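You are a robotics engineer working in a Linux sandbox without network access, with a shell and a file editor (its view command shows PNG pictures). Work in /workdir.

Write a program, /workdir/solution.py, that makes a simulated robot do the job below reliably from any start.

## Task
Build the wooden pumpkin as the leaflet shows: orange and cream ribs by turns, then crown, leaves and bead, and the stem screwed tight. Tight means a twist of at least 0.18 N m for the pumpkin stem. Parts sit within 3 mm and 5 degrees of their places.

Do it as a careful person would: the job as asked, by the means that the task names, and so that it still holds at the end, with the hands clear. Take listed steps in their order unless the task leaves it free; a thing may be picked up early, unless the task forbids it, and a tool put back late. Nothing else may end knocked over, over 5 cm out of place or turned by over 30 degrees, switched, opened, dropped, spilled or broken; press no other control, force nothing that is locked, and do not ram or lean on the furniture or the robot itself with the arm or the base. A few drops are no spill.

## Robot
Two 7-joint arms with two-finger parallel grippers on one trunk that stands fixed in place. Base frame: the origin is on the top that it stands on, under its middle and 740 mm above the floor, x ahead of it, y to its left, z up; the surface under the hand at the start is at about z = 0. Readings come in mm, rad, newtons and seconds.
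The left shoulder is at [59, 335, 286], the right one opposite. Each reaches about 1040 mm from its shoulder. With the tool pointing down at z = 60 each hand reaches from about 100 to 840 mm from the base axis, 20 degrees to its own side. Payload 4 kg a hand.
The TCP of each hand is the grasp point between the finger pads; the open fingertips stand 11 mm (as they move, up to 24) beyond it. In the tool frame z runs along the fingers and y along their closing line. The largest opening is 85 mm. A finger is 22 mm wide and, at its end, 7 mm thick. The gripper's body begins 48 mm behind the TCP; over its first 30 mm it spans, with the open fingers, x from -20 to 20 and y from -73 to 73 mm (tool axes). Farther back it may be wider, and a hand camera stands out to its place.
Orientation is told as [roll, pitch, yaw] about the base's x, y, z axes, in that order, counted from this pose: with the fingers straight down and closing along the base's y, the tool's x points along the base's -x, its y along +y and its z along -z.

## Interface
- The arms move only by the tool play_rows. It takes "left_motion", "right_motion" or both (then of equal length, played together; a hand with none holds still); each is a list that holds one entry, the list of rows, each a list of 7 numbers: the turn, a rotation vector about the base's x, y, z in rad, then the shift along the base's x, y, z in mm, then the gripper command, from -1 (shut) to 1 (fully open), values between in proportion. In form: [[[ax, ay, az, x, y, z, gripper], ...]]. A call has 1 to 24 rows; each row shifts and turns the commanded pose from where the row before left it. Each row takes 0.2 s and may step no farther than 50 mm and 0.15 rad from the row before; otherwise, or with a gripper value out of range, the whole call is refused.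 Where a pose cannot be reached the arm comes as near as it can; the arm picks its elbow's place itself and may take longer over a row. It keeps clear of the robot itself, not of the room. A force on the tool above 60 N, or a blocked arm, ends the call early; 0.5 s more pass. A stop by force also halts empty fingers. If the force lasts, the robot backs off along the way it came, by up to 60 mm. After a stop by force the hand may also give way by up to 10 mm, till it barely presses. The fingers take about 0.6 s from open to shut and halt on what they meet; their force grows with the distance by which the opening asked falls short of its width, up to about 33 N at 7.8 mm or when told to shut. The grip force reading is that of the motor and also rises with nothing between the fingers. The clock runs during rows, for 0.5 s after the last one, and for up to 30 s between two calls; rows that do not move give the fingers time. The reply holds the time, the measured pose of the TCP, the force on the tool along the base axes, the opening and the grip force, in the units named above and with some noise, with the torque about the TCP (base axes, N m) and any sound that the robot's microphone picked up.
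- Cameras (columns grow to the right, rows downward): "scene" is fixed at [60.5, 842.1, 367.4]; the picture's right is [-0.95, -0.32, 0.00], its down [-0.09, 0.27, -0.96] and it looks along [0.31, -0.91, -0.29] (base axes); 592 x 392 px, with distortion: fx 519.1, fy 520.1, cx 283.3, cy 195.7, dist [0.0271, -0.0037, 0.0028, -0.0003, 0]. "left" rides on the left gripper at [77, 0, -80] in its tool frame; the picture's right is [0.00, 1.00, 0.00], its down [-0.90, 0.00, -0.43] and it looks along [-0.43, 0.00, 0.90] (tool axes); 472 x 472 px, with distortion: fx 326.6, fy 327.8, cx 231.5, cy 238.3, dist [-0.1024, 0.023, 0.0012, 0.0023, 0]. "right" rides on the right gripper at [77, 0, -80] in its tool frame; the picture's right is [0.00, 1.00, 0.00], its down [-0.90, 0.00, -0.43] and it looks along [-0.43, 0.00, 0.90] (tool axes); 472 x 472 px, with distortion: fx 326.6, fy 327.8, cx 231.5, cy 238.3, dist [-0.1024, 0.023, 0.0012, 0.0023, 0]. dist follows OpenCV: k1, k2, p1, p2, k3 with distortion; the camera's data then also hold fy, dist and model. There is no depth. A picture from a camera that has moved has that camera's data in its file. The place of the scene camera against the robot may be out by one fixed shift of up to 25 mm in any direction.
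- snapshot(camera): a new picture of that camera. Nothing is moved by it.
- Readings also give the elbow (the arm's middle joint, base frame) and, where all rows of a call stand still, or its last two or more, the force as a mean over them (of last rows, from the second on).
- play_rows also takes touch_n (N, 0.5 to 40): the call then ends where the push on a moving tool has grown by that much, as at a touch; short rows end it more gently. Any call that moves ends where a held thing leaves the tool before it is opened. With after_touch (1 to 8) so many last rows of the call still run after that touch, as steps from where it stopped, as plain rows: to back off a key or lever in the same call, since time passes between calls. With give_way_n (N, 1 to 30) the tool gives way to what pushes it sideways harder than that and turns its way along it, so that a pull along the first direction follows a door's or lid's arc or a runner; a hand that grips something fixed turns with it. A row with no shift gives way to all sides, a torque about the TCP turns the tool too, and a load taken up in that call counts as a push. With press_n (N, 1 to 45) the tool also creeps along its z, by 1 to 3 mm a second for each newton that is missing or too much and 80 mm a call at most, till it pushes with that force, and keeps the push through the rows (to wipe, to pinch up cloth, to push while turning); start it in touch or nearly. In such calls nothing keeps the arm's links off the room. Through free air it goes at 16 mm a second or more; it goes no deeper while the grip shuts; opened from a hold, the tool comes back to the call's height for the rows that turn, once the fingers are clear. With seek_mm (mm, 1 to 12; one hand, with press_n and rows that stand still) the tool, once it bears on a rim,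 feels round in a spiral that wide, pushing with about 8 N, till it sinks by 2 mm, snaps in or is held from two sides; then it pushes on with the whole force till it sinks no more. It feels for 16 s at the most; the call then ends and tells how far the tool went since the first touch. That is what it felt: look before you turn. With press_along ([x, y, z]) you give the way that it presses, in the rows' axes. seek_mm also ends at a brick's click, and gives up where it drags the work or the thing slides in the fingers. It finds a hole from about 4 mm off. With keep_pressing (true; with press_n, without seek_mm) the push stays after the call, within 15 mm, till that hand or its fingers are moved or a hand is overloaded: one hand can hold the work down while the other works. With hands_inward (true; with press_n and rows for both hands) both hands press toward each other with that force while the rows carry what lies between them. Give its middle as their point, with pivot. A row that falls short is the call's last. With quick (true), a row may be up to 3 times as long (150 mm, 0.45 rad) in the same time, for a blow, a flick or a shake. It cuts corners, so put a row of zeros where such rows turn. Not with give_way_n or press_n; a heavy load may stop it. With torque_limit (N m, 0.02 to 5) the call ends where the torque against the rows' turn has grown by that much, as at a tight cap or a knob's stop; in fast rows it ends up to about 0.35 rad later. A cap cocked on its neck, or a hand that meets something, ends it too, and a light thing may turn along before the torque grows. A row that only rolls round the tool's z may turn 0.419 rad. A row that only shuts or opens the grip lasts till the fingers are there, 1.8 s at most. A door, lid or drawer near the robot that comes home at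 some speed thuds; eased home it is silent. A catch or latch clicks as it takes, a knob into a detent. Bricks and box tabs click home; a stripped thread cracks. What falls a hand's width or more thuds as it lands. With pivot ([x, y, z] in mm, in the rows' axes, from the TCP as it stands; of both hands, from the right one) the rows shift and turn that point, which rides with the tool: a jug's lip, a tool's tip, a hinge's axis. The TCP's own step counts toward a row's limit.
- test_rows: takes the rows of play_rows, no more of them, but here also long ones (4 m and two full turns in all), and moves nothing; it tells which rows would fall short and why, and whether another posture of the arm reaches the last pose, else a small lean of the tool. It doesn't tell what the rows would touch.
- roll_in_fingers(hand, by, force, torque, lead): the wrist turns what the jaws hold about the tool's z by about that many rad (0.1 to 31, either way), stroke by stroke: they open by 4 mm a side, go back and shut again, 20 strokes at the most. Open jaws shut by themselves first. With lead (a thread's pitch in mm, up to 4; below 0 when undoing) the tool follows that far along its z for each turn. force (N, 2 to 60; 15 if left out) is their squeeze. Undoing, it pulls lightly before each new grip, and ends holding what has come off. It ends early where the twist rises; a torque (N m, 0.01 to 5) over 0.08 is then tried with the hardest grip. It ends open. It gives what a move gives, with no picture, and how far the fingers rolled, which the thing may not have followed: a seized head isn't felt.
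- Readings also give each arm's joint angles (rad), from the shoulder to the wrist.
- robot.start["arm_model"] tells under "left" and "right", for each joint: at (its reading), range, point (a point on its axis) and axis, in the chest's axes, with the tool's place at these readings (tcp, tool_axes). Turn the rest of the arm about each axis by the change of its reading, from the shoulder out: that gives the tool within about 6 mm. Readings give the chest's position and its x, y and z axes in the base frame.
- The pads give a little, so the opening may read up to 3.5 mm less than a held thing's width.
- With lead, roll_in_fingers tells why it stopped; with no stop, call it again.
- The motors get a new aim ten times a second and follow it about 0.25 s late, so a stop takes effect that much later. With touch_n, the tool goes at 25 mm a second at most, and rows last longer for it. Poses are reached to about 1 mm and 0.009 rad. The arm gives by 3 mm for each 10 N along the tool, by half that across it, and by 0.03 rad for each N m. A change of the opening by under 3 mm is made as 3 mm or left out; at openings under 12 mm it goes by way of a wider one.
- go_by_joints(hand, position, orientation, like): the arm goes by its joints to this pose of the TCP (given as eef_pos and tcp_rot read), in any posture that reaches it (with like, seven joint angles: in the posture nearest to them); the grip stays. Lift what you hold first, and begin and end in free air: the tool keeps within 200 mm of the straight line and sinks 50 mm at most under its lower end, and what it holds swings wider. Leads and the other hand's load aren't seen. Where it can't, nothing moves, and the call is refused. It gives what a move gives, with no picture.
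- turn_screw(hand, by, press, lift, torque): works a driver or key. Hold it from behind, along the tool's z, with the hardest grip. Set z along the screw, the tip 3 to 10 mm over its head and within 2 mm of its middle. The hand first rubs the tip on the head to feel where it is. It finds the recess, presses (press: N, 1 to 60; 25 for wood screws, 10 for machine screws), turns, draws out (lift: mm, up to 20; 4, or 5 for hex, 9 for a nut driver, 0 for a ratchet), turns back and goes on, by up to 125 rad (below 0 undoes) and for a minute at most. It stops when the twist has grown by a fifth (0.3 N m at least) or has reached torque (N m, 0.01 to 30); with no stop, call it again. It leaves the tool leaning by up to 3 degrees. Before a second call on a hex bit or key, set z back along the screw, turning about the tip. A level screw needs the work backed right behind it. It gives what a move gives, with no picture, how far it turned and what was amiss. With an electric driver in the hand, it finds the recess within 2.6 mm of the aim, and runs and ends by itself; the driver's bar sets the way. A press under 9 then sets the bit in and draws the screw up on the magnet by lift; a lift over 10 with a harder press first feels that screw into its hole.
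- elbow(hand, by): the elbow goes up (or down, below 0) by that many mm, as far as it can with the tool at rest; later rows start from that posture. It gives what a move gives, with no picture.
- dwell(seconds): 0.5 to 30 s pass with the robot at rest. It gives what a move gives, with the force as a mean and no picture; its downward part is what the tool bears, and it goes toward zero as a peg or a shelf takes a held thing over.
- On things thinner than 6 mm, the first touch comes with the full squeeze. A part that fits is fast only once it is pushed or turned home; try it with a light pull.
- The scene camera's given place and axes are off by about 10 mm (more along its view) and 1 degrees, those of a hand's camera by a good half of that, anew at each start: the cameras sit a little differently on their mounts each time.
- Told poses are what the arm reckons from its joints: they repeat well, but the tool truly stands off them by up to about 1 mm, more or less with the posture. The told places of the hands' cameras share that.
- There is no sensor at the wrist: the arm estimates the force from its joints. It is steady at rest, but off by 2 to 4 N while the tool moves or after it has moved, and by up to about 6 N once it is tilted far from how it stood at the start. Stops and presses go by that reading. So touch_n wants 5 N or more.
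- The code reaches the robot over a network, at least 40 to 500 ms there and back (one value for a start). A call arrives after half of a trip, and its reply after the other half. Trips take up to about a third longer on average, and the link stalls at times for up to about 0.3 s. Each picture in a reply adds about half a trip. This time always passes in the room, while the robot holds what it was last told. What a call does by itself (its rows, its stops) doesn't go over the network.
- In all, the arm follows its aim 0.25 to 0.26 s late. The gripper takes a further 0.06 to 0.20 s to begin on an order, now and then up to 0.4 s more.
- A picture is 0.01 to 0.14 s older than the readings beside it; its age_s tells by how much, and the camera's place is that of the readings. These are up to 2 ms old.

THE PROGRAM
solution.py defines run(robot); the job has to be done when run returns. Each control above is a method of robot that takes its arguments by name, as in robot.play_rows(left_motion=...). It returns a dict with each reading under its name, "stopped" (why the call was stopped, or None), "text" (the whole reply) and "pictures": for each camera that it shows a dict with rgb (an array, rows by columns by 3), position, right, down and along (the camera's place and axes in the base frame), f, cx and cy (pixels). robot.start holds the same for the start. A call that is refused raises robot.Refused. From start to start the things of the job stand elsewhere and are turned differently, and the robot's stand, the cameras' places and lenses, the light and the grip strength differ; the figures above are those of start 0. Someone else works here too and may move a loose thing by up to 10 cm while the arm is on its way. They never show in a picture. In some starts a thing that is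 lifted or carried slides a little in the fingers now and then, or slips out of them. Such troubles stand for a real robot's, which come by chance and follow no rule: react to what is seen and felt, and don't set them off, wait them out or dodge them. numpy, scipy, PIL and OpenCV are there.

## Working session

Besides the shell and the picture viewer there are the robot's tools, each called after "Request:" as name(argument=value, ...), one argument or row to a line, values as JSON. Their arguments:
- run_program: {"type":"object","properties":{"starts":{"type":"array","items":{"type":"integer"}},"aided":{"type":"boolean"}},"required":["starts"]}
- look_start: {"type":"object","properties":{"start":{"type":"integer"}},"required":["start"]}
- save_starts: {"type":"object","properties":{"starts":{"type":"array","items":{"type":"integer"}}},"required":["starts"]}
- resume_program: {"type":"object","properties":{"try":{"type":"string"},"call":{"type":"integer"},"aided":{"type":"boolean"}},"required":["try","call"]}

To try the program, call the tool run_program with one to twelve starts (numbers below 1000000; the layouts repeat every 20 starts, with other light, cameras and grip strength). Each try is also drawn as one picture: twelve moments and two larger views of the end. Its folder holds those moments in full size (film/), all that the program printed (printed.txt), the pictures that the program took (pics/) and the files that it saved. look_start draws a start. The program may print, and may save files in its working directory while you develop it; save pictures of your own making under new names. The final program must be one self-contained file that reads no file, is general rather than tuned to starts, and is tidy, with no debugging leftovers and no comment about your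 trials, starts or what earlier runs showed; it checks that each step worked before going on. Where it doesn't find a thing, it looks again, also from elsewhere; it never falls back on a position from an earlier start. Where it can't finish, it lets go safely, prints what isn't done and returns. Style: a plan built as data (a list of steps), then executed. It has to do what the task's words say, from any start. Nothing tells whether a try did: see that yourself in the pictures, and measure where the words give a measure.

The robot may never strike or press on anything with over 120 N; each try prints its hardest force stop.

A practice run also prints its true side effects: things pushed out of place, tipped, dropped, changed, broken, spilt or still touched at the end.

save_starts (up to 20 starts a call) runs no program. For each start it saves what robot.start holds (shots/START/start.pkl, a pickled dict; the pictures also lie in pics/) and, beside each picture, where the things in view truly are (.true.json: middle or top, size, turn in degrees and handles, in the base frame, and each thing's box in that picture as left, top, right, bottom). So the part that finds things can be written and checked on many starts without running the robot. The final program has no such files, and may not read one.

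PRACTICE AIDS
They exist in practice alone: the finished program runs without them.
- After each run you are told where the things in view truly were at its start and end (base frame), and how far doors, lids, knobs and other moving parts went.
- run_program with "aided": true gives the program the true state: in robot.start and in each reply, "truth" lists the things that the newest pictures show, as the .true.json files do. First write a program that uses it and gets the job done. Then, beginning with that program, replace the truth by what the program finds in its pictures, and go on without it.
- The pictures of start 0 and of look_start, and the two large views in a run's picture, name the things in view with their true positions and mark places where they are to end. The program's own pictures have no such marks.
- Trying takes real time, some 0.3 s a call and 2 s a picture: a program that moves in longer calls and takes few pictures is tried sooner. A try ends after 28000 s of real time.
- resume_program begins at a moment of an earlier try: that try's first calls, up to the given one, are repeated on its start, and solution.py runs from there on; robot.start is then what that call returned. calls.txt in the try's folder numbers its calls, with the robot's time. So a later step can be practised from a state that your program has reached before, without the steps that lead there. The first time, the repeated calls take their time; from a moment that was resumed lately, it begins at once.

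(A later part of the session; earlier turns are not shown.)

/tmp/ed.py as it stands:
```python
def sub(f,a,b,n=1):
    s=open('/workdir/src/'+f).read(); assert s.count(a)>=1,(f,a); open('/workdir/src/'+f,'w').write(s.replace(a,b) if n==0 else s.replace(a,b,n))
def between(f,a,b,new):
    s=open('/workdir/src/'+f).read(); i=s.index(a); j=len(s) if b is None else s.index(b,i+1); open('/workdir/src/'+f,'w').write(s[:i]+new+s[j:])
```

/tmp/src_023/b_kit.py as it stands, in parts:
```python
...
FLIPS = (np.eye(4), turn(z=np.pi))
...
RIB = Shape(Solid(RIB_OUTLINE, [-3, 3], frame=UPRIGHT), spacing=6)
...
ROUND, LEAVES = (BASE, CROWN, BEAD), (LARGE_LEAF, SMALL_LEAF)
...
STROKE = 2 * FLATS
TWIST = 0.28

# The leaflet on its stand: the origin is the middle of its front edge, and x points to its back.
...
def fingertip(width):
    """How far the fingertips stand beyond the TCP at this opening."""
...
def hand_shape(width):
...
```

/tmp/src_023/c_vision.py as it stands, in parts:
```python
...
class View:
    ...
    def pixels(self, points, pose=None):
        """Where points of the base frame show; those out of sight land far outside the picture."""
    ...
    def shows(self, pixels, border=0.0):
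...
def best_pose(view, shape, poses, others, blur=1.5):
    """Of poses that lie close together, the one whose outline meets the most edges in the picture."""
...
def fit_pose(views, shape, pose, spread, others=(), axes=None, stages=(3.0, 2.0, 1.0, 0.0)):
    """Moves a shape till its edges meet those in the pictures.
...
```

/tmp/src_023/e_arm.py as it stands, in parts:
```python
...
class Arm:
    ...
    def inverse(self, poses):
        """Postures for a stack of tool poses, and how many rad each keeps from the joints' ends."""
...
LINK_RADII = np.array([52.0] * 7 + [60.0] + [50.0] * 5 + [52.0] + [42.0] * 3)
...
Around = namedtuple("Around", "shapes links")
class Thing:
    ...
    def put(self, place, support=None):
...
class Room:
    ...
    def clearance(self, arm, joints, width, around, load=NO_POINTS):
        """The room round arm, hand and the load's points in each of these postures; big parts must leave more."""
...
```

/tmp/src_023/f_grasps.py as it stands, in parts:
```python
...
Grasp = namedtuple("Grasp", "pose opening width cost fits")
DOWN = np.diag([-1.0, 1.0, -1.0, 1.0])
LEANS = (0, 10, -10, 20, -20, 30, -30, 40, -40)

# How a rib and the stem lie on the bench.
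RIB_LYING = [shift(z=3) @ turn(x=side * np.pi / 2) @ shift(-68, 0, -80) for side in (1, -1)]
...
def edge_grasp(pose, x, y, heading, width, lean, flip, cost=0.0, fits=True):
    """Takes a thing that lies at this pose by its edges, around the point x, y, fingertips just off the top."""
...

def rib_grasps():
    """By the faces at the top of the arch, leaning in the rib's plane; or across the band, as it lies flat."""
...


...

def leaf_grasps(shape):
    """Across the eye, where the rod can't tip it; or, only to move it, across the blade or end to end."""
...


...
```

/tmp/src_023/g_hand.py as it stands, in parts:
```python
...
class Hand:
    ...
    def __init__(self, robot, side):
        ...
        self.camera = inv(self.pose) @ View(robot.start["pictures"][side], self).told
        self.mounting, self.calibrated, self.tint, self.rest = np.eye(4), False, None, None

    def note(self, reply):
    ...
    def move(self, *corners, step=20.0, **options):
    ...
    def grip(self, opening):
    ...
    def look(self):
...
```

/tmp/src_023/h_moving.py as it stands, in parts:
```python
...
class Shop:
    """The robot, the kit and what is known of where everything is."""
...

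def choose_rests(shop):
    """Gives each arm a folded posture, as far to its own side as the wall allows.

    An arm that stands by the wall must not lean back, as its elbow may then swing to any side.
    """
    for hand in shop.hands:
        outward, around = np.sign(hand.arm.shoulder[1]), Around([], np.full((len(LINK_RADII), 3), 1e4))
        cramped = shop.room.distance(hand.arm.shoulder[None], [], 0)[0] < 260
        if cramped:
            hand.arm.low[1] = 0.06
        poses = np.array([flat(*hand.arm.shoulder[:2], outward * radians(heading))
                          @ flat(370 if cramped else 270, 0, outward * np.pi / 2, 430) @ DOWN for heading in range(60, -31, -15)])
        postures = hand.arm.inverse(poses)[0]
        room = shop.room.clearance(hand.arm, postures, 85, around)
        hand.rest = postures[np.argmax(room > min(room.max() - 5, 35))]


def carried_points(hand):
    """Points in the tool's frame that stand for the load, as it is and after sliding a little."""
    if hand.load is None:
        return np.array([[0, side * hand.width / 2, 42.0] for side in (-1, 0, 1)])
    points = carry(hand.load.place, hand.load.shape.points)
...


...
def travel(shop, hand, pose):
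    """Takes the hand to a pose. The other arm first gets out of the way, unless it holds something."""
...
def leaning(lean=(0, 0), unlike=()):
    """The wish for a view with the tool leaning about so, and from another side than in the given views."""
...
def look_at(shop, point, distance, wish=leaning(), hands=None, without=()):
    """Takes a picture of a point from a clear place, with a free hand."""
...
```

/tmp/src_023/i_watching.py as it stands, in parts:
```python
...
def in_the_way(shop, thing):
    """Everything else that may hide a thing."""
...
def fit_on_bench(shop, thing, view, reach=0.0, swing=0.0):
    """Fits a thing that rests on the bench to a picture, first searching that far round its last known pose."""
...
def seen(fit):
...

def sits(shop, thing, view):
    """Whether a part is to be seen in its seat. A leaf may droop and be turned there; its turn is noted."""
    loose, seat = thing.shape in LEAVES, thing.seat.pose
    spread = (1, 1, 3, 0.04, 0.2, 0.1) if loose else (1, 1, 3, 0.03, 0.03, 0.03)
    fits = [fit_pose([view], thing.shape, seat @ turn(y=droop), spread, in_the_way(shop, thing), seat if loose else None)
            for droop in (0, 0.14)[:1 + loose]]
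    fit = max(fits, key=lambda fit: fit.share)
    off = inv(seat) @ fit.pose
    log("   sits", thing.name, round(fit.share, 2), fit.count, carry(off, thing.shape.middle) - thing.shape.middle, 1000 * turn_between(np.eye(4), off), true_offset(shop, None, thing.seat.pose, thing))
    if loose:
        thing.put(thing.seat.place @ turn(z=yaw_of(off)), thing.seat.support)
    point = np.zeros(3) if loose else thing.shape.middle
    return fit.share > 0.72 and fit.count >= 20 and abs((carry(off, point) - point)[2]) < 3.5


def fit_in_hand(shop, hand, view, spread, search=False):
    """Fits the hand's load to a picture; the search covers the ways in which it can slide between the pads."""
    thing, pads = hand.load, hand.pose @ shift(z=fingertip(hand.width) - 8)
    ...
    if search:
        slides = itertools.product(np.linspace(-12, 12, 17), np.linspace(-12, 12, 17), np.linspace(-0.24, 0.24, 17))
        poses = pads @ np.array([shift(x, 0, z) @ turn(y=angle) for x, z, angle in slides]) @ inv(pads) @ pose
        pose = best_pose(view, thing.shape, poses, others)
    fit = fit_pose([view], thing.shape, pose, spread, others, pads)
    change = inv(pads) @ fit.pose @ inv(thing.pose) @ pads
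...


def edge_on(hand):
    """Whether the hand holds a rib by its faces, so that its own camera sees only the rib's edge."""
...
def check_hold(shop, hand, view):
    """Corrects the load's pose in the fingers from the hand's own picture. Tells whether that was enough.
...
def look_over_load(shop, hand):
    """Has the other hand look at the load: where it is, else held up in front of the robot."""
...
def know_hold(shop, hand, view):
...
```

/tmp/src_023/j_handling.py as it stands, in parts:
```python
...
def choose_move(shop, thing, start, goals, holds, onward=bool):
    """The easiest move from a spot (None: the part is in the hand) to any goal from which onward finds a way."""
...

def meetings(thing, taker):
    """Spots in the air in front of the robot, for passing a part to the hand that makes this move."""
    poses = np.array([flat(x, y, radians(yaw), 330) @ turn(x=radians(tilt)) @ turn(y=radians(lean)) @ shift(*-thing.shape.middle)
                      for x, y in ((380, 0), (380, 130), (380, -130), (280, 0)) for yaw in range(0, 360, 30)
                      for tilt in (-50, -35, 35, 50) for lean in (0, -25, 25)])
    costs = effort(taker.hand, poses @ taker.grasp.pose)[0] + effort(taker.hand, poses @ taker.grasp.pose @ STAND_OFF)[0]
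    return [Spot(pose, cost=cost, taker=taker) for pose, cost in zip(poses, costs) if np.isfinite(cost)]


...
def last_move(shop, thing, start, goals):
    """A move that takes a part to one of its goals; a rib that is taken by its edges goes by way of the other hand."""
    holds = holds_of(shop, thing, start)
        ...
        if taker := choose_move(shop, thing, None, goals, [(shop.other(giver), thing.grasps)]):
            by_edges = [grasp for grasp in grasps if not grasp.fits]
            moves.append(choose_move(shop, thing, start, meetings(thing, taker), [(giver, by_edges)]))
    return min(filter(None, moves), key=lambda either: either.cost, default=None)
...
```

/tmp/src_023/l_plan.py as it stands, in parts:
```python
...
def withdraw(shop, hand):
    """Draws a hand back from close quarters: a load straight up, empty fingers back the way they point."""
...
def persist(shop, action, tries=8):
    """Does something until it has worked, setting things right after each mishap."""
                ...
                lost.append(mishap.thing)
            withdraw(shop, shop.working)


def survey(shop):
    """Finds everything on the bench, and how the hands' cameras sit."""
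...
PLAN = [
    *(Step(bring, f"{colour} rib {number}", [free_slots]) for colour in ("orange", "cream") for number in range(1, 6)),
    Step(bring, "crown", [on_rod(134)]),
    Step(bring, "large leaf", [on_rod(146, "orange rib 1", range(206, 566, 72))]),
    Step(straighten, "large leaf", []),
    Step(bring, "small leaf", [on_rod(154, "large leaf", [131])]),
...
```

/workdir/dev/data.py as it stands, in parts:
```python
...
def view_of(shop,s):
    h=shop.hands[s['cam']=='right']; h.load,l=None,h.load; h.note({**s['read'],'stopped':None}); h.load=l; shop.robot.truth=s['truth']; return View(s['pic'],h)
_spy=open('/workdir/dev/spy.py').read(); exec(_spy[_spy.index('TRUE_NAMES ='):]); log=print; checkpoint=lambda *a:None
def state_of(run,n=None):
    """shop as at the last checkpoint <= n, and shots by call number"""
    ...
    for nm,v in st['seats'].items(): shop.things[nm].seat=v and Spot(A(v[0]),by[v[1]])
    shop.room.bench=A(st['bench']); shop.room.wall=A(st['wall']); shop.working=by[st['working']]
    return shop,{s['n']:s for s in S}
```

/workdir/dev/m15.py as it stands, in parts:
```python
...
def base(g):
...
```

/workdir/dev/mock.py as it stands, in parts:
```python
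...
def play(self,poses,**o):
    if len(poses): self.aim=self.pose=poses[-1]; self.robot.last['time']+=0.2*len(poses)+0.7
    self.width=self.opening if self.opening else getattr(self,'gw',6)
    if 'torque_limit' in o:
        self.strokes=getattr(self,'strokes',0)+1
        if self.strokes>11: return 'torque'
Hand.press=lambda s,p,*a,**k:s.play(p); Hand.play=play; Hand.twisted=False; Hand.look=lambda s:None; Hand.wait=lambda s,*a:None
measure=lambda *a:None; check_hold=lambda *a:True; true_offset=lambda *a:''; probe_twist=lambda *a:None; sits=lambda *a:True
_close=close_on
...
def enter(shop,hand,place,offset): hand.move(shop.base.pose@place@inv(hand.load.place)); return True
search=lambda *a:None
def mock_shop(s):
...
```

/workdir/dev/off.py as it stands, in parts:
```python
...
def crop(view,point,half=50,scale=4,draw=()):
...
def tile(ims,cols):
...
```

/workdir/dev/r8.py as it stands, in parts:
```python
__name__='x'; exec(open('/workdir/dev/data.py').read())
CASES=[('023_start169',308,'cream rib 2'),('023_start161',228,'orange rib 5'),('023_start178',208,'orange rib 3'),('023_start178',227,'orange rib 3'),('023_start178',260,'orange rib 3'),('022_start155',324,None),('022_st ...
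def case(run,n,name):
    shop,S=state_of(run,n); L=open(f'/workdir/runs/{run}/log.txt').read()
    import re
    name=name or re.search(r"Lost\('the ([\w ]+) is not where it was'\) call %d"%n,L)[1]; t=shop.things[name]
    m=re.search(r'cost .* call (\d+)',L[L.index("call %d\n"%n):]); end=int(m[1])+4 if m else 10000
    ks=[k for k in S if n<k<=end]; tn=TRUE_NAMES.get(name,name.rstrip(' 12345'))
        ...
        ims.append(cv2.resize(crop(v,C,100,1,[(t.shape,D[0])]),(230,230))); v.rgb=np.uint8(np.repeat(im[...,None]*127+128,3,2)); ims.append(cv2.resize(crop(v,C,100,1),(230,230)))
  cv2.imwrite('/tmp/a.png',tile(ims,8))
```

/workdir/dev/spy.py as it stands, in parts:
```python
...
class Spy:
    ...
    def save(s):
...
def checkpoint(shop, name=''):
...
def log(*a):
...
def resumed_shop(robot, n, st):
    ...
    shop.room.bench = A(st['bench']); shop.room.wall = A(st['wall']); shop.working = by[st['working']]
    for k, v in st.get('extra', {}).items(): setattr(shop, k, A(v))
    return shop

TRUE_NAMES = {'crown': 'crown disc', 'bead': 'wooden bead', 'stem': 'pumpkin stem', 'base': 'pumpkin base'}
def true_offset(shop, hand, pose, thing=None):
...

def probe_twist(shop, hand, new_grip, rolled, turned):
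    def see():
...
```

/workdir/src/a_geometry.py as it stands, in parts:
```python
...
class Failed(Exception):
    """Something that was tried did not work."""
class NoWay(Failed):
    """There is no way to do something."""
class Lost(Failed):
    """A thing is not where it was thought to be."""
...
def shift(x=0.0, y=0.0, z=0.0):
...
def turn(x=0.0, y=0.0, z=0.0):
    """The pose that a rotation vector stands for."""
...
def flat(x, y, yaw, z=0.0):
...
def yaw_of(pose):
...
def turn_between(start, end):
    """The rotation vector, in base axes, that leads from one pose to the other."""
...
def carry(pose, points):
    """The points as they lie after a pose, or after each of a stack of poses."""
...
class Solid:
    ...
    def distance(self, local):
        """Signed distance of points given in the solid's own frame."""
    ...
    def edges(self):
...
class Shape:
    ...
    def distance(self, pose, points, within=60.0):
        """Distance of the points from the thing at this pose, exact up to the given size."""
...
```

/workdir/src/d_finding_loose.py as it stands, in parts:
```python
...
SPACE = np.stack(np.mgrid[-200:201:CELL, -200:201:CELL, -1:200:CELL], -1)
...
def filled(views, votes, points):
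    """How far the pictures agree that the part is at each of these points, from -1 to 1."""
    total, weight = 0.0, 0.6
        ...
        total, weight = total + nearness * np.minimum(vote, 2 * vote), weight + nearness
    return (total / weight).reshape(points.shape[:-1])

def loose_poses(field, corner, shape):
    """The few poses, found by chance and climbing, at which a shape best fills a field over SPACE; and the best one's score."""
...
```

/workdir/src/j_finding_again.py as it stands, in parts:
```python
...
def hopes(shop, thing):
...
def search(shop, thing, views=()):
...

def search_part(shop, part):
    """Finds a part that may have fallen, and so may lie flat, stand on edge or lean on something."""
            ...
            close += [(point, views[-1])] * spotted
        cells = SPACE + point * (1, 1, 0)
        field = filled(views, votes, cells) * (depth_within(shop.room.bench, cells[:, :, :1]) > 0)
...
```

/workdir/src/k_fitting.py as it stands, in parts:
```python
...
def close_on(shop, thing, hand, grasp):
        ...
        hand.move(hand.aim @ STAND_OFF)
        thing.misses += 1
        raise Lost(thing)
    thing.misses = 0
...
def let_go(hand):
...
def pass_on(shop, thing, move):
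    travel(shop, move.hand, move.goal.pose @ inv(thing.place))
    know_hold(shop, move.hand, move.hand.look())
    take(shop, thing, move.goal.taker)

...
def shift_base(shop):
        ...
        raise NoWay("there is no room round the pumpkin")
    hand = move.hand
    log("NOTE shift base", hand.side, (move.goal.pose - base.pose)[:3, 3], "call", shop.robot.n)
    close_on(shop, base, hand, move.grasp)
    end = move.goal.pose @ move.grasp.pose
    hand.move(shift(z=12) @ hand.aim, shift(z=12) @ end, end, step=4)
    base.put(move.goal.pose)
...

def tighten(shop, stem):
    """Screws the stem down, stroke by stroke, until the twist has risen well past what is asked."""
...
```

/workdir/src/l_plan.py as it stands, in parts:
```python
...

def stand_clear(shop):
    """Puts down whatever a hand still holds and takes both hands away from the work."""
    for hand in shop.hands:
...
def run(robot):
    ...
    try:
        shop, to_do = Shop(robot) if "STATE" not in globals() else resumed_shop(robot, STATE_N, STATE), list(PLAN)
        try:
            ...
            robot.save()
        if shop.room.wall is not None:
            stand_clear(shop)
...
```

```bash
cd /workdir; cat > /tmp/e2.py <<'EOF'
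exec(open('/workdir/dev/ed.py').read())
between('f_grasps.py','def rib_grasps','def leaf_grasps','''def face_grasp(x, z, lean, flip, depth, cost, fits):
    """Takes a rib by its faces, leaning in its plane, with the fingertips so deep past the point x, z."""
    tool = shift(x, 0, z) @ turn(y=radians(lean)) @ DOWN @ shift(z=depth - fingertip(6)) @ flip
    return Grasp(tool, 20, 6, cost, fits)


@lru_cache(maxsize=None)
def rib_grasps():
    """By the faces at the top of the arch; or, to pass it on, anywhere along the band by its faces or its edges."""
    grasps = [face_grasp(68, 126, lean, flip, 12.3, (lean / 20) ** 2 + 1.5 * (flip is FLIPS[0]), True)
              for lean in (0, 10, -10, 20, -20, 30, 40) for flip in FLIPS]
    for x, z, slope in RIB_STATIONS:
        for lean, flip in itertools.product(range(0, 360, 20), FLIPS):
            grasp = face_grasp(x, z, lean, flip, 5, 1, False)
            if z < 90 and min(hand_shape(20).distance(grasp.pose @ shift(z=-back), RIB.points).min() for back in (0, 40, 80)) > 6:
                grasps.append(grasp)
        for pose in RIB_LYING:
            along = pose[:3, :3] @ [np.cos(radians(slope)), 0, np.sin(radians(slope))]
            grasps += [edge_grasp(pose, *carry(pose, (x, 0, z))[:2], np.arctan2(along[1], along[0]), 21, lean, flip, 1, False)
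                       for lean in LEANS[:7] for flip in FLIPS]
    return grasps


def disc_grasps(width):
    return [edge_grasp(np.eye(4), 0, 0, radians(heading), width, lean, FLIPS[0])
            for heading in range(0, 360, 12) for lean in (*LEANS, 50, -50)]


''')
sub('f_grasps.py','''# How a rib and the stem lie''','''# Points on the middle of a rib's band, each with the band's slope there in degrees.
RIB_STATIONS = [(63.2, 37.3, 35), (75.7, 48.9, 51), (84.4, 64.6, 70), (88.2, 85.5, 90), (84.8, 105.5, 109)]

# How a rib and the stem lie''')
between('j_handling.py','def meetings','    costs = ','''def meetings(thing, taker):
    """Spots in the air in front of the robot, for passing a rib to the hand that makes this move."""
    slants = [*itertools.product((-50, -35, 35, 50), (0, -25, 25)), (0, -60), (0, -40), (0, 40), (0, 60)]
    poses = np.array([flat(x, y, radians(yaw), 330) @ turn(x=radians(tilt)) @ turn(y=radians(lean)) @ shift(*-thing.shape.middle)
                      for x, y in ((380, 0), (380, 130), (380, -130), (280, 0)) for yaw in range(0, 360, 30)
                      for tilt, lean in slants])
''')
sub('j_handling.py','''a rib that is taken by its edges goes by way of the other hand''','''a rib that can't be taken at its top goes by way of the other hand''')
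sub('j_handling.py','''            by_edges = [grasp for grasp in grasps if not grasp.fits]
            moves.append(choose_move(shop, thing, start, meetings(thing, taker), [(giver, by_edges)]))''','''            lower_down = [grasp for grasp in grasps if not grasp.fits]
            moves.append(choose_move(shop, thing, start, meetings(thing, taker), [(giver, lower_down)]))''')
sub('k_fitting.py','''        thing.misses += 1
        raise Lost(thing)''','''        thing.misses += 1
        raise Failed(f"the {thing.name} was not taken over") if thing.support in shop.hands else Lost(thing)''')
sub('k_fitting.py','''    travel(shop, move.hand, move.goal.pose @ inv(thing.place))
    know_hold(shop, move.hand, move.hand.look())
    take(shop, thing, move.goal.taker)''','''    hand = move.hand
    travel(shop, hand, move.goal.pose @ inv(thing.place))
    if not check_hold(shop, hand, hand.look()) or edge_on(hand) or thing.misses:
        look_over_load(shop, hand)
    take(shop, thing, move.goal.taker)''')
between('i_watching.py','        slides = itertools','    fit = fit_pose([view], thing.shape, pose, spread, others, pads)','''        for reach in (24, 5):
            parts = np.linspace(-reach, reach, 17)
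            poses = np.array([shift(x, 0, z) @ turn(y=angle) for x, z, angle in itertools.product(parts, parts, parts / 65)])
            pose = best_pose(view, thing.shape, pads @ poses @ inv(pads) @ pose, others, 1 + reach / 12)
''')
between('i_watching.py','def sits','def fit_in_hand','''def sits(shop, thing, view):
    """Whether a part is to be seen in its seat. A leaf may droop and be turned there; its turn is noted."""
    loose, seat, others = thing.shape in LEAVES, thing.seat.pose, in_the_way(shop, thing)
    if loose:
        fit = max((fit_pose([view], thing.shape, seat @ turn(z=yaw) @ turn(y=droop), (1, 1, 3, 0.04, 0.2, 0.1), others, seat)
                   for yaw in (0, -0.15, 0.15, -0.3, 0.3) for droop in (0, 0.14)), key=lambda fit: fit.count)
    else:
        fit = fit_pose([view], thing.shape, seat, (1, 1, 3, 0.03, 0.03, 0.03), others)
    off = inv(seat) @ fit.pose
    log("   sits", thing.name, round(fit.share, 2), fit.count, carry(off, thing.shape.middle) - thing.shape.middle, 1000 * turn_between(np.eye(4), off), true_offset(shop, None, thing.seat.pose, thing))
    if loose:
        thing.put(thing.seat.place @ turn(z=yaw_of(off)), thing.seat.support)
    point = np.zeros(3) if loose else thing.shape.middle
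    return fit.share > 0.72 and fit.count >= 20 and abs((carry(off, point) - point)[2]) < 3.5


''')
between('k_fitting.py','def tighten',None,'''def base_turned(shop, hand):
    """Whether the base is seen to have turned from where it was. If so, that is noted."""
    fit = fit_on_bench(shop, shop.base, hand.look(), 6, 0.22)
    angle = yaw_of(inv(shop.base.pose) @ fit.pose)
    log("      base turned?", round(fit.share, 2), fit.count, np.degrees(angle).round(1), (fit.pose - shop.base.pose)[:3, 3])
    if turned := seen(fit) and angle < -radians(4):
        shop.base.put(fit.pose)
    return turned


def tighten(shop, stem):
    """Screws the stem down till it turns no more: it forces the fingers apart, or the whole pumpkin turns along.

    Either takes about twice the twist that is asked. The last part of a turn is made in small steps.
    """
    hand, grasp = turning_grip(shop, stem, STROKE)
    close_on(shop, stem, hand, grasp)
    left, width = STROKE, hand.width
    for _ in range(70):
        to_seat = (stem.place[2, 3] - STEM_SEAT) / PITCH * 2 * np.pi
        angle = min(left, max(to_seat, STROKE / 10))
        if stopped := roll(hand, angle, 0.14):
            raise Failed(stopped)
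        stem.put(stem.place @ flat(0, 0, -angle, -PITCH * angle / (2 * np.pi)), shop.base)
        left, width = left - angle, min(width, hand.width)
        log("   stroke", round(to_seat - angle, 2), hand.pose[:3, 3], hand.width, hand.force, hand.moment)
        if to_seat < 0.5 and (hand.width > width + 1.3 or base_turned(shop, hand)):
            let_go(hand)
            return
        if left < 0.01:
            hand.grip(grasp.opening)
            roll(hand, -STROKE, 0.4)
            hand.grip(0)
            left = STROKE
        if hand.width < grasp.width - 5:
            let_go(hand)
            raise Lost(stem)
    let_go(hand)
    raise NoWay("the stem does not get tight")
''')
sub('b_kit.py','TWIST = 0.28\n','STEM_SEAT, PITCH = 176.0, 1.0\n')
between('l_plan.py','def stand_clear','    """Puts down','''def carry_out(shop, steps):
    """Takes these steps; one that is already done, and still holds, takes no time."""
    for action, part, details in steps:
        action(shop, shop.things[part], *details)


def stand_clear(shop):
''')
between('l_plan.py','        shop, to_do = ','        if shop.room.wall is not None','''        shop, done = Shop(robot) if "STATE" not in globals() else resumed_shop(robot, STATE_N, STATE), 0
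        try:
            if "STATE" not in globals():
                survey(shop)
                checkpoint(shop, "surveyed")
            while done < len(PLAN) and not globals().get("SURVEY_ONLY"):
                persist(shop, partial(carry_out, shop, PLAN[:done + 1]))
                done += 1
        except (Failed, robot.Refused) as reason:
            print(f"Stopped: {reason}. Not done:", ", ".join(f"{step.action.__name__} {step.part}" for step in PLAN[done:]))
            log("STOPPED", reason)
            robot.save()
''')
EOF
python /tmp/e2.py; cat > dev/r9.py <<'EOF'
__name__='x'; exec(open('/workdir/dev/data.py').read())
import re
CASES=[('023_start169',308,'cream rib 2'),('023_start161',228,'orange rib 5'),('023_start178',208,'orange rib 3'),('023_start178',227,'orange rib 3'),('023_start178',260,'orange rib 3'),('022_start155',324,None),('022_start163',191,None),('023_start171',264,None),('023_start165',493,None),('023_start172',594,None),('022_start152',301,None),('022_start152',318,None),('022_start152',347,None),('022_start152',663,None)]
def case(run,n,name):
    shop,S=state_of(run,n); L=open(f'/workdir/runs/{run}/log.txt').read()
    name=name or re.search(r"Lost\('the ([\w ]+) is not where it was'\) call %d"%n,L)[1]; t=shop.things[name]
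    i=L.find("call %d\n"%n); m=re.search(r'cost .* call (\d+)',L[i:]) if i>0 else None; end=int(m[1])+4 if m else 10000
    ks=[k for k in S if n<k<=end]; tn=TRUE_NAMES.get(name,name.rstrip(' 12345'))
    others=[o.middle for o in shop.things.values() if o is not t and o.pose is not None and o.shape is t.shape]
    T=[x for k in ks for x in S[k]['truth'] if x['name']==tn and all(norm(x['centre']-o)>8 for o in others)][-1]
    return shop,t,S,ks,T
if sys.argv[0].endswith('r9.py'):
  for c in CASES[int(sys.argv[1])::2]:
    try: shop,t,S,ks,T=case(*c)
    except Exception as e: print(c,'skip',repr(e)); continue
    V=[view_of(shop,S[k]) for k in ks]; C=np.array(T['centre']); shop.robot.truth=[T]
    V=[v for v in V if v.shows(v.pixels(C[None]),30)[0] and norm(v.pose[:3,3]-C)<520][:3]
    print(c,t.name,'true',C,T['tilt'],T['yaw'],len(ks),[round(norm(v.pose[:3,3]-C)) for v in V])
    if not V: continue
    t.put(flat(*C[:2],0)@t.restings[0]); votes=[strays(shop,t,v) for v in V]; P=SPACE+(C[0]+50,C[1]-30,0)
    for n in (1,len(V)):
        s,R=loose_poses(filled(V[:n],votes,P),P[0,0,0],t.shape); print('   ',n,round(s,2),carry(R[0],t.shape.middle)-C)
    t0=time.time(); print('   ',settle_anyhow(shop,t,V,R),round(time.time()-t0,1))
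EOF
export OMP_NUM_THREADS=1; (timeout 500 python dev/r9.py 0 > /tmp/o0 2>&1 &  timeout 500 python dev/r9.py 1 > /tmp/o1 2>&1; wait); cat /tmp/o0 /tmp/o1 | cut -c1-220
```

```text
('023_start169', 308, 'cream rib 2') cream rib 2 true [342. 141.  40.] 86 90.0 61 [259, 360, 439]
    1 0.66 [ 5.43 20.08 17.53]
    3 0.68 [ 0.93 11.74  8.97]
   guess cream rib 2 0.25 [314.33 134.93   3.  ] -29
   anyhow cream rib 2 [(0.6, 236), (0.65, 258), (0.6, 237), (0.64, 246)] False TRUE [  0.15 -15.04  -1.71] tilt 86 (mine 133.2) yaw 90.0 (mine 91.0)
    False 2.3
('023_start178', 208, 'orange rib 3') orange rib 3 true [498. 425.  14.] 91 -129.0 4 [372, 258, 193]
    1 0.64 [ -3.11 -19.43  93.72]
    3 0.79 [ 2.76 -1.46 -1.11]
   guess orange rib 3 0.63 [496.45 426.41   3.  ] -135
   anyhow orange rib 3 [(0.93, 425), (0.93, 425), (0.93, 426), (0.93, 425), (0.75, 214)] True TRUE [ 0.01  1.13 -1.45] tilt 91 (mine 92.4) yaw -129.0 (mine -129.4)
    True 2.3
('023_start178', 260, 'orange rib 3') orange rib 3 true [433. 328.  15.] 84 63.0 3 [372, 256, 197]
    1 0.63 [32.83 -6.23 69.94]
    3 0.76 [ 0.92 -2.38 -0.65]
   guess orange rib 3 0.7 [431.19 327.39   3.  ] 62
   anyhow orange rib 3 [(0.94, 433), (0.94, 434), (0.94, 433), (0.94, 433), (0.62, 201)] True TRUE [ 0.02 -0.28 -1.66] tilt 84 (mine 84.3) yaw 63.0 (mine 63.7)
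    True 2.4
('022_start163', 191, None) orange rib 4 true [346. -38.  40.] 86 -78.0 60 [345, 351, 463]
    1 0.55 [ 1.29 -8.58 22.99]
    3 0.63 [  2.34 -11.5   13.23]
   guess orange rib 4 0.0 [-510.74 -999.35    3.  ] 0
   anyhow orange rib 4 [(0.63, 247), (0.57, 199), (0.93, 352), (0.63, 235)] False TRUE [ 0.41  0.57 -1.25] tilt 86 (mine 85.7) yaw -78.0 (mine -82.2)
    True 2.2
('023_start165', 493, None) small leaf true [202. 157.   4.] 0 87.0 3 [389, 224, 192]
    1 0.7 [ 33.83 -10.19 135.5 ]
    3 0.81 [ 0.37 -0.09 16.5 ]
   guess small leaf 0.93 [202.58 156.83   4.  ] 87
   anyhow small leaf [(0.36, 83), (0.35, 67), (0.33, 85), (0.4, 88), (1.04, 302)] True TRUE [-0.69  0.5   0.  ] tilt 0 (mine 0.0) yaw 87.0 (mine 87.2)
    True 1.6
('022_start152', 301, None) orange rib 3 true [399. -94.   3.] 90 -134.0 3 [401, 276, 226]
    1 0.64 [-16.96 -41.94  97.56]
    3 0.77 [-0.21  2.49  2.42]
   guess orange rib 3 0.85 [397.65 -93.58   3.  ] -133
   anyhow orange rib 3 [(0.89, 435), (0.89, 434), (0.89, 437), (0.89, 436), (0.89, 409)] True TRUE [ 1.03 -0.31 -1.78] tilt 90 (mine 90.9) yaw -134.0 (mine -133.3)
    True 2.4
('022_start152', 347, None) orange rib 3 true [307.  16.   3.] 90 -100.0 2 [441, 270]
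    1 0.57 [-81.56 -35.56 116.93]
    2 0.7 [-1.88  2.24 -0.97]
   guess orange rib 3 0.87 [307.    16.66   3.  ] -100
   anyhow orange rib 3 [(0.95, 275), (0.94, 274), (0.94, 274), (0.94, 273), (0.95, 256)] True TRUE [ 0.19 -0.49  0.  ] tilt 90 (mine 90.0) yaw -100.0 (mine -100.1)
    True 1.9
('023_start161', 228, 'orange rib 5') orange rib 5 true [507. 145.  40.] 86 -115.0 60 [348, 358, 431]
    1 0.61 [-8.62 -5.13 34.56]
    3 0.72 [1.36 4.18 4.71]
   guess orange rib 5 0.21 [521.06 102.28   3.  ] -168
   anyhow orange rib 5 [(0.96, 446), (0.96, 446), (0.96, 446), (0.96, 446)] False TRUE [ 0.83  0.53 -0.92] tilt 86 (mine 86.2) yaw -115.0 (mine -112.6)
    True 2.2
('023_start178', 227, 'orange rib 3') orange rib 3 true [496. 431.  14.] 93 -124.0 7 [391, 257, 256]
    1 0.64 [  2.91 -53.75  92.43]
    3 0.79 [ 1.19  0.87 -1.17]
   guess orange rib 3 0.64 [489.66 433.39   3.  ] -139
   anyhow orange rib 3 [(0.92, 453), (0.92, 452), (0.92, 453), (0.92, 452), (0.62, 178)] True TRUE [ 0.82  0.33 -0.95] tilt 93 (mine 93.3) yaw -124.0 (mine -123.8)
    True 2.3
('022_start155', 324, None) skip TypeError("'NoneType' object is not subscriptable")
('023_start171', 264, None) orange rib 5 true [280. 184.   3.] 90 -51.0 3 [390, 265, 198]
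    1 0.63 [41.62  0.72 86.29]
    3 0.79 [-0.82 -1.31  0.09]
   guess orange rib 5 0.91 [280.6  183.05   3.  ] -50
   anyhow orange rib 5 [(0.92, 467), (0.92, 467), (0.92, 467), (0.93, 470), (0.96, 456)] True TRUE [0.06 0.81 0.  ] tilt 90 (mine 90.0) yaw -51.0 (mine -50.2)
    True 2.4
('023_start172', 594, None) stem true [333. 261.  23.] 0 116.0 3 [368, 217, 200]
    1 0.65 [  1.79 136.19 160.27]
    3 0.8 [ 0.5  -0.71 -0.45]
   guess stem 0.87 [333.63 260.72  22.55] -94
   anyhow stem [(0.94, 232), (0.94, 233), (0.36, 81), (0.4, 66), (1.0, 232)] True TRUE [-0.61  0.24  0.45] tilt 0 (mine 0.0) yaw 116.0 (mine -93.5)
    True 2.4
('022_start152', 318, None) orange rib 3 true [421. -96.   3.] 90 157.0 3 [396, 277, 218]
    1 0.64 [ 8.51 28.09 91.53]
    3 0.8 [0.33 3.23 1.16]
   guess orange rib 3 0.87 [420.09 -95.82   3.  ] 158
   anyhow orange rib 3 [(0.89, 407), (0.9, 409), (0.9, 411), (0.9, 410), (0.92, 390)] True TRUE [ 1.6  -0.65  0.  ] tilt 90 (mine 90.0) yaw 157.0 (mine 157.0)
    True 2.5
('022_start152', 663, None) large leaf true [ 446. -131.    4.] 0 109.0 2 [453, 244]
    1 0.59 [-73.88  61.44 152.81]
    2 0.68 [ 3.66 -0.35 11.74]
   guess large leaf 0.74 [ 444.47 -130.81    4.  ] 108
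   anyhow large leaf [(0.45, 74), (0.9, 188), (0.48, 69), (0.61, 127), (1.0, 190)] True TRUE [ 1.46 -0.2   0.  ] tilt 0 (mine 0.0) yaw 109.0 (mine 109.0)
    True 1.3
```

```bash
cd /workdir; cat > /tmp/t1.py <<'EOF'
import sys; sys.argv=['x']
exec(open('/workdir/dev/r9.py').read())
ims=[]
for c in (CASES[0],CASES[6]):
    shop,t,S,ks,T=case(*c); V=[view_of(shop,S[k]) for k in ks]; C=np.array(T['centre']); shop.robot.truth=[T]
    V=[v for v in V if v.shows(v.pixels(C[None]),30)[0] and norm(v.pose[:3,3]-C)<520][:3]
    t.put(flat(*C[:2],0)@t.restings[0]); votes=[strays(shop,t,v) for v in V]; P=SPACE+(C[0]+50,C[1]-30,0)
    s,R=loose_poses(filled(V,votes,P),P[0,0,0],t.shape)
    for v,im in zip(V,votes):
        ims.append(crop(v,C,100,1,[(t.shape,R[0])])); v.rgb=np.uint8(np.repeat(im[...,None]*127+128,3,2)); ims.append(crop(v,C,100,1))
cv2.imwrite('/tmp/a.png',tile(ims,6))
EOF
export OMP_NUM_THREADS=1; timeout 500 python /tmp/t1.py
```

```text
(no output)
```

View /tmp/a.png

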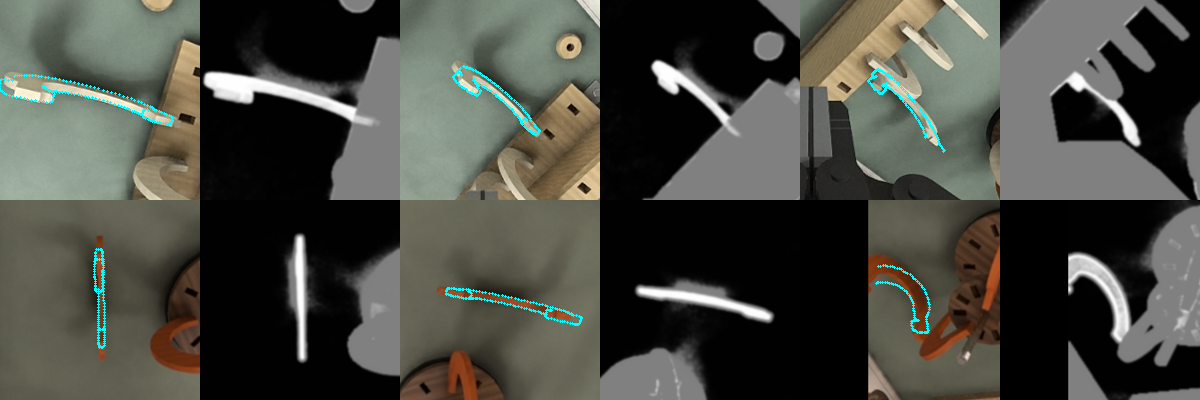

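```bash
cd /workdir; cat > /tmp/e3.py <<'EOF'
exec(open('/workdir/dev/ed.py').read())
sub('d_finding_loose.py','''    return (total / weight).reshape(points.shape[:-1])''','''    return (total / weight).reshape(points.shape[:-1]) - points[..., 2] / 700''')
sub('d_finding_loose.py','''"""How far the pictures agree that the part is at each of these points, from -1 to 1."""''','''"""How far the pictures agree that the part is at each of these points, up to 1. Low points are the likelier ones."""''')
between('j_finding_again.py','def search_part','        cells = SPACE','''def revealing(part, pose, views):
    """The wish for a slanting view from a new side that shows a part at this pose well: a rib by its face."""
    def cost(cameras):
        edgewise = 1 - np.abs(cameras[:, :3, 2] @ pose[:3, 1]) if part.shape is RIB else 0
        return leaning((-20, 0), views)(cameras) + 5 * edgewise
    return cost


def search_part(shop, part):
    """Finds a part that may have fallen, and so may lie flat, stand on edge or lean on something."""
    views, votes, close, doubted, poses = [], [], [], [], []
    hope, point, spotted = hopes(shop, part), part.middle * (1, 1, 0), False
    for _ in range(18):
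        log("   search part", part.name, "at", point, spotted, "call", shop.robot.n)
        distance = 200 + norm(part.shape.high - part.shape.middle) if spotted else 400
        wish = revealing(part, poses[0], views[-3:]) if spotted else leaning(unlike=views[-1:])
        with suppress(NoWay):
            views.append(look_at(shop, point, distance, wish, without=[part]))
            votes.append(strays(shop, part, views[-1]))
            close += [(point, views[-1])] * spotted
''')
EOF
python /tmp/e3.py; cat > /tmp/t2.py <<'EOF'
__name__='x'; exec(open('/workdir/dev/mock.py').read())
for s in range(20):
    shop=mock_shop(s)
    for h in shop.hands:
        d=shop.room.distance(h.arm.shoulder[None],[],0)[0]
        if d<260: print(s,h.side,round(d),'wall',shop.room.wall,'rest',h.pose[:3,3],'base',shop.base.pose[:2,3])
shop=mock_shop(19); h=shop.hands[0]; around=Around([], np.full((len(LINK_RADII), 3), 1e4))
for r,z in ((370,430),(330,520),(300,560),(400,520),(450,480),(300,430),(250,600)):
    H=list(range(30,-121,-15)); P=np.array([flat(*h.arm.shoulder[:2],radians(a))@flat(r,0,np.pi/2,z)@DOWN for a in H]); J,sl=h.arm.inverse(P)
    print(r,z,J[0].round(2),sl[0].round(2),dict(zip(H,shop.room.clearance(h.arm,J,85,around).round().astype(int).tolist())))
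EOF
export OMP_NUM_THREADS=1; timeout 500 python /tmp/t2.py; grep -E "MISHAP|cost|STOPP" runs/023_start179/log.txt | cut -c1-150 | tail -12
```

```text
6 left 95 wall [  0.   1.  -0. 425.] rest [380.53 145.08 430.  ] base [377. -98.]
19 left 95 wall [  0.   1.  -0. 425.] rest [380.63 144.96 430.  ] base [473. -16.]
370 430 [ 0.52  0.14  0.    1.32 -0.    1.69  1.57] 0.08 {30: -157, 15: -69, 0: -1, -15: 14, -30: 28, -45: 36, -60: 37, -75: 35, -90: -11, -105: -21, -120: -60}
330 520 [ 0.52  0.1   0.    1.06 -0.    1.98  1.57] 0.04 {30: -137, 15: -58, 0: 9, -15: 20, -30: 30, -45: 35, -60: 35, -75: 27, -90: -32, -105: -111, -120: -111}
300 560 [ 0.52  0.08  0.    0.95 -0.    2.12  1.57] -0.1 {30: -122, 15: -51, 0: 15, -15: 24, -30: 31, -45: 34, -60: 34, -75: 26, -90: -32, -105: -109, -120: -112}
400 520 [ 0.52  0.29  0.    0.82 -0.    2.03  1.57] -0.01 {30: -172, 15: -76, 0: -38, -15: -8, -30: 21, -45: 41, -60: 44, -75: 37, -90: -32, -105: -111, -120: -111}
450 480 [ 0.52  0.38  0.    0.82 -0.    1.94  1.57] 0.08 {30: -197, 15: -103, 0: -62, -15: -22, -30: 16, -45: 45, -60: 46, -75: 34, -90: -32, -105: -71, -120: -71}
300 430 [ 0.52 -0.03 -0.    1.5  -0.    1.68  1.57] -0.09 {30: -122, 15: -51, 0: 23, -15: 20, -30: 17, -45: 14, -60: 12, -75: 11, -90: -11, -105: -21, -120: -21}
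250 600 [ 0.52  0.02  0.    0.85 -0.    2.27  1.57] -0.25 {30: -97, 15: -38, 0: 23, -15: 26, -30: 28, -45: 30, -60: 32, -75: 5, -90: -32, -105: -93, -120: -68}
orange rib 5 right cost 1.23 to base call 208 t 381.0 cpu 58
cream rib 1 right cost 3.02 to base call 230 t 418.0 cpu 62
cream rib 2 right cost 2.78 to base call 254 t 454.5 cpu 63
cream rib 3 right cost 2.79 to base call 280 t 492.7 cpu 64
cream rib 4 right cost 3.18 to base call 306 t 527.5 cpu 65
cream rib 5 right cost 3.39 to base call 346 t 589.1 cpu 68
MISHAP NoWay('the right hand has no clear way') call 355
cream rib 5 right cost 0.84 to base call 355 t 602.5 cpu 90
MISHAP NoWay('the right hand has no clear way') call 355
cream rib 5 right cost 0.84 to base call 355 t 602.5 cpu 109
MISHAP NoWay('the right hand has no clear way') call 355
STOPPED the right hand has no clear way
```

```bash
cd /workdir; cat > /tmp/e4.py <<'EOF'
exec(open('/workdir/dev/ed.py').read())
between('h_moving.py','def choose_rests','def carried_points','''def choose_rests(shop):
    """Gives each arm a folded posture, as far to its own side as the wall allows.

    An arm that stands by the wall must not lean back, as its elbow may then swing to any side.
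    As it has to rest over the work, it gets a spare posture too.
    """
    for hand in shop.hands:
        outward, around = np.sign(hand.arm.shoulder[1]), Around([], np.full((len(LINK_RADII), 3), 1e4))
        cramped = shop.room.distance(hand.arm.shoulder[None], [], 0)[0] < 260
        if cramped:
            hand.arm.low[1] = 0.06
        radius, height, enough = (340, 510, 20) if cramped else (270, 430, 35)
        poses = np.array([flat(*hand.arm.shoulder[:2], outward * radians(heading))
                          @ flat(radius, 0, outward * np.pi / 2, height) @ DOWN for heading in range(60, -66, -5)])
        postures = hand.arm.inverse(poses)[0]
        room = shop.room.clearance(hand.arm, postures, 85, around)
        hand.rest = postures[np.argmax(room > min(room.max() - 5, enough))]
        hand.spare_rest = postures[-1] if cramped else hand.rest


''')
sub('g_hand.py','''        self.mounting, self.calibrated, self.tint, self.rest = np.eye(4), False, None, None
''','''        self.mounting, self.calibrated = np.eye(4), False
        self.tint = self.rest = self.spare_rest = None
''')
sub('l_plan.py','''            withdraw(shop, shop.working)
''','''            if isinstance(mishap, NoWay):
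                for hand in shop.hands:
                    hand.rest, hand.spare_rest = hand.spare_rest, hand.rest
            withdraw(shop, shop.working)
''')
EOF
python /tmp/e4.py
python - <<'EOF'
s=open('/workdir/dev/spy.py').read()
s=s.replace("    for k, v in st.get('extra', {}).items(): setattr(shop, k, A(v))\n","    choose_rests(shop)\n")
s=s[:s.index('def probe_twist')]
open('/workdir/dev/spy.py','w').write(s)
s=open('/workdir/dev/data.py').read()
s=s.replace("shop.working=by[st['working']]\n","shop.working=by[st['working']]; choose_rests(shop)\n")
open('/workdir/dev/data.py','w').write(s)
s=open('/workdir/dev/mock.py').read()
s=s.replace("""    if 'torque_limit' in o:
        self.strokes=getattr(self,'strokes',0)+1
        if self.strokes>11: return 'torque'
""","").replace("probe_twist=lambda *a:None;","base_turned=lambda *a:True;").replace("search=lambda *a:None","find_again=search=lambda *a:None; look_from_side=lambda *a:None").replace("self.aim=self.pose=poses[-1];","self.aim=self.pose=poses[-1]; self.force=self.moment=0;")
open('/workdir/dev/mock.py','w').write(s)
EOF
cat > /tmp/t3.py <<'EOF'
__name__='x'; exec(open('/workdir/dev/mock.py').read())
for s in range(20):
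    shop=mock_shop(s); print(s,[h.pose[:3,3].round() for h in shop.hands])
G=rib_grasps(); print(len(G),sum(g.width==6 and not g.fits for g in G))
EOF
export OMP_NUM_THREADS=1; timeout 500 python /tmp/t3.py; (timeout 550 python dev/mock.py 19 4 > /tmp/o0 2>&1 &  timeout 550 python dev/mock.py 6 9 > /tmp/o1 2>&1; wait); cat /tmp/o0 /tmp/o1 | cut -c1-620
```

```text
0 [array([195., 564., 430.]), array([ 195., -564.,  430.])]
1 [array([195., 564., 430.]), array([ 195., -564.,  430.])]
2 [array([195., 564., 430.]), array([ 195., -564.,  430.])]
3 [array([195., 564., 430.]), array([ 195., -564.,  430.])]
4 [array([195., 564., 430.]), array([ 195., -564.,  430.])]
5 [array([195., 564., 430.]), array([ 195., -564.,  430.])]
6 [array([380., 214., 510.]), array([ 195., -564.,  430.])]
7 [array([329., 307., 430.]), array([ 195., -564.,  430.])]
8 [array([195., 564., 430.]), array([ 195., -564.,  430.])]
9 [array([195., 564., 430.]), array([ 195., -564.,  430.])]
10 [array([195., 564., 430.]), array([ 329., -307.,  430.])]
11 [array([195., 564., 430.]), array([ 195., -564.,  430.])]
12 [array([195., 564., 430.]), array([ 195., -564.,  430.])]
13 [array([195., 564., 430.]), array([ 195., -564.,  430.])]
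14 [array([195., 564., 430.]), array([ 195., -564.,  430.])]
15 [array([329., 306., 430.]), array([ 195., -564.,  430.])]
16 [array([195., 564., 430.]), array([ 195., -564.,  430.])]
17 [array([195., 564., 430.]), array([ 329., -306.,  430.])]
18 [array([195., 564., 430.]), array([ 329., -306.,  430.])]
19 [array([380., 214., 510.]), array([ 195., -564.,  430.])]
240 86
19 ok 24 s sim 558 | o1L0.66 o2L0.72 o3L0.93 o4L1.23 o5R1.36 c1R3.08 c2R2.71 c3R2.49 c4R2.83 c5R3.19 crownL2.65 <NOTE drag large right 1.0 [-90.93 -52.5    0.  ] call 0> largeL2.86 smallR12.54 beadR6.3 <NOTE drag stem left 1.0 [ 27.18 101.42   0.  ] call 0> stemL8.64>[ 372.45 -200.     14.57] stemL6.9>[300. -50.   0.] stemL0.77
4 ok 148 s sim 475 | o1L2.0 o2L1.46 o3L1.11 o4L0.8 o5L0.68 c1R1.08 c2R0.78 c3R1.16 c4R2.0 <NOTE shift base right [42.  0.  0.] call 0> c5R2.12 crownL4.04 largeL1.02 smallL5.63 beadR2.91 stemR5.33>[ 450. -500.    0.] stemR0.51
6 ok 28 s sim 490 | o1L0.6 o2L0.76 o3R0.93 o4R0.27 o5R0.29 c1R2.81 c2R2.47 c3R2.21 c4R2.19 c5R2.52 crownR0.79 largeR7.39 smallR6.38 <NOTE drag bead left 1.0 [74.25 74.25  0.  ] call 0> beadL10.31 stemR12.51>[ 500. -300.    0.] stemR0.28
9 ok 10 s sim 497 | o1L1.68 o2L1.56 o3L1.86 <NOTE shift base left [40.57 10.87  0.  ] call 0> o4L2.83 o5L3.5 c1L0.55 c2L0.56 c3L1.36 c4R4.65 c5L8.17 crownL1.72 largeL1.74 smallL5.89 beadL0.96 stemL1.47>[ 319.44 -161.22   14.57] stemL4.89>[ 300. -150.    0.] stemL1.32
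```

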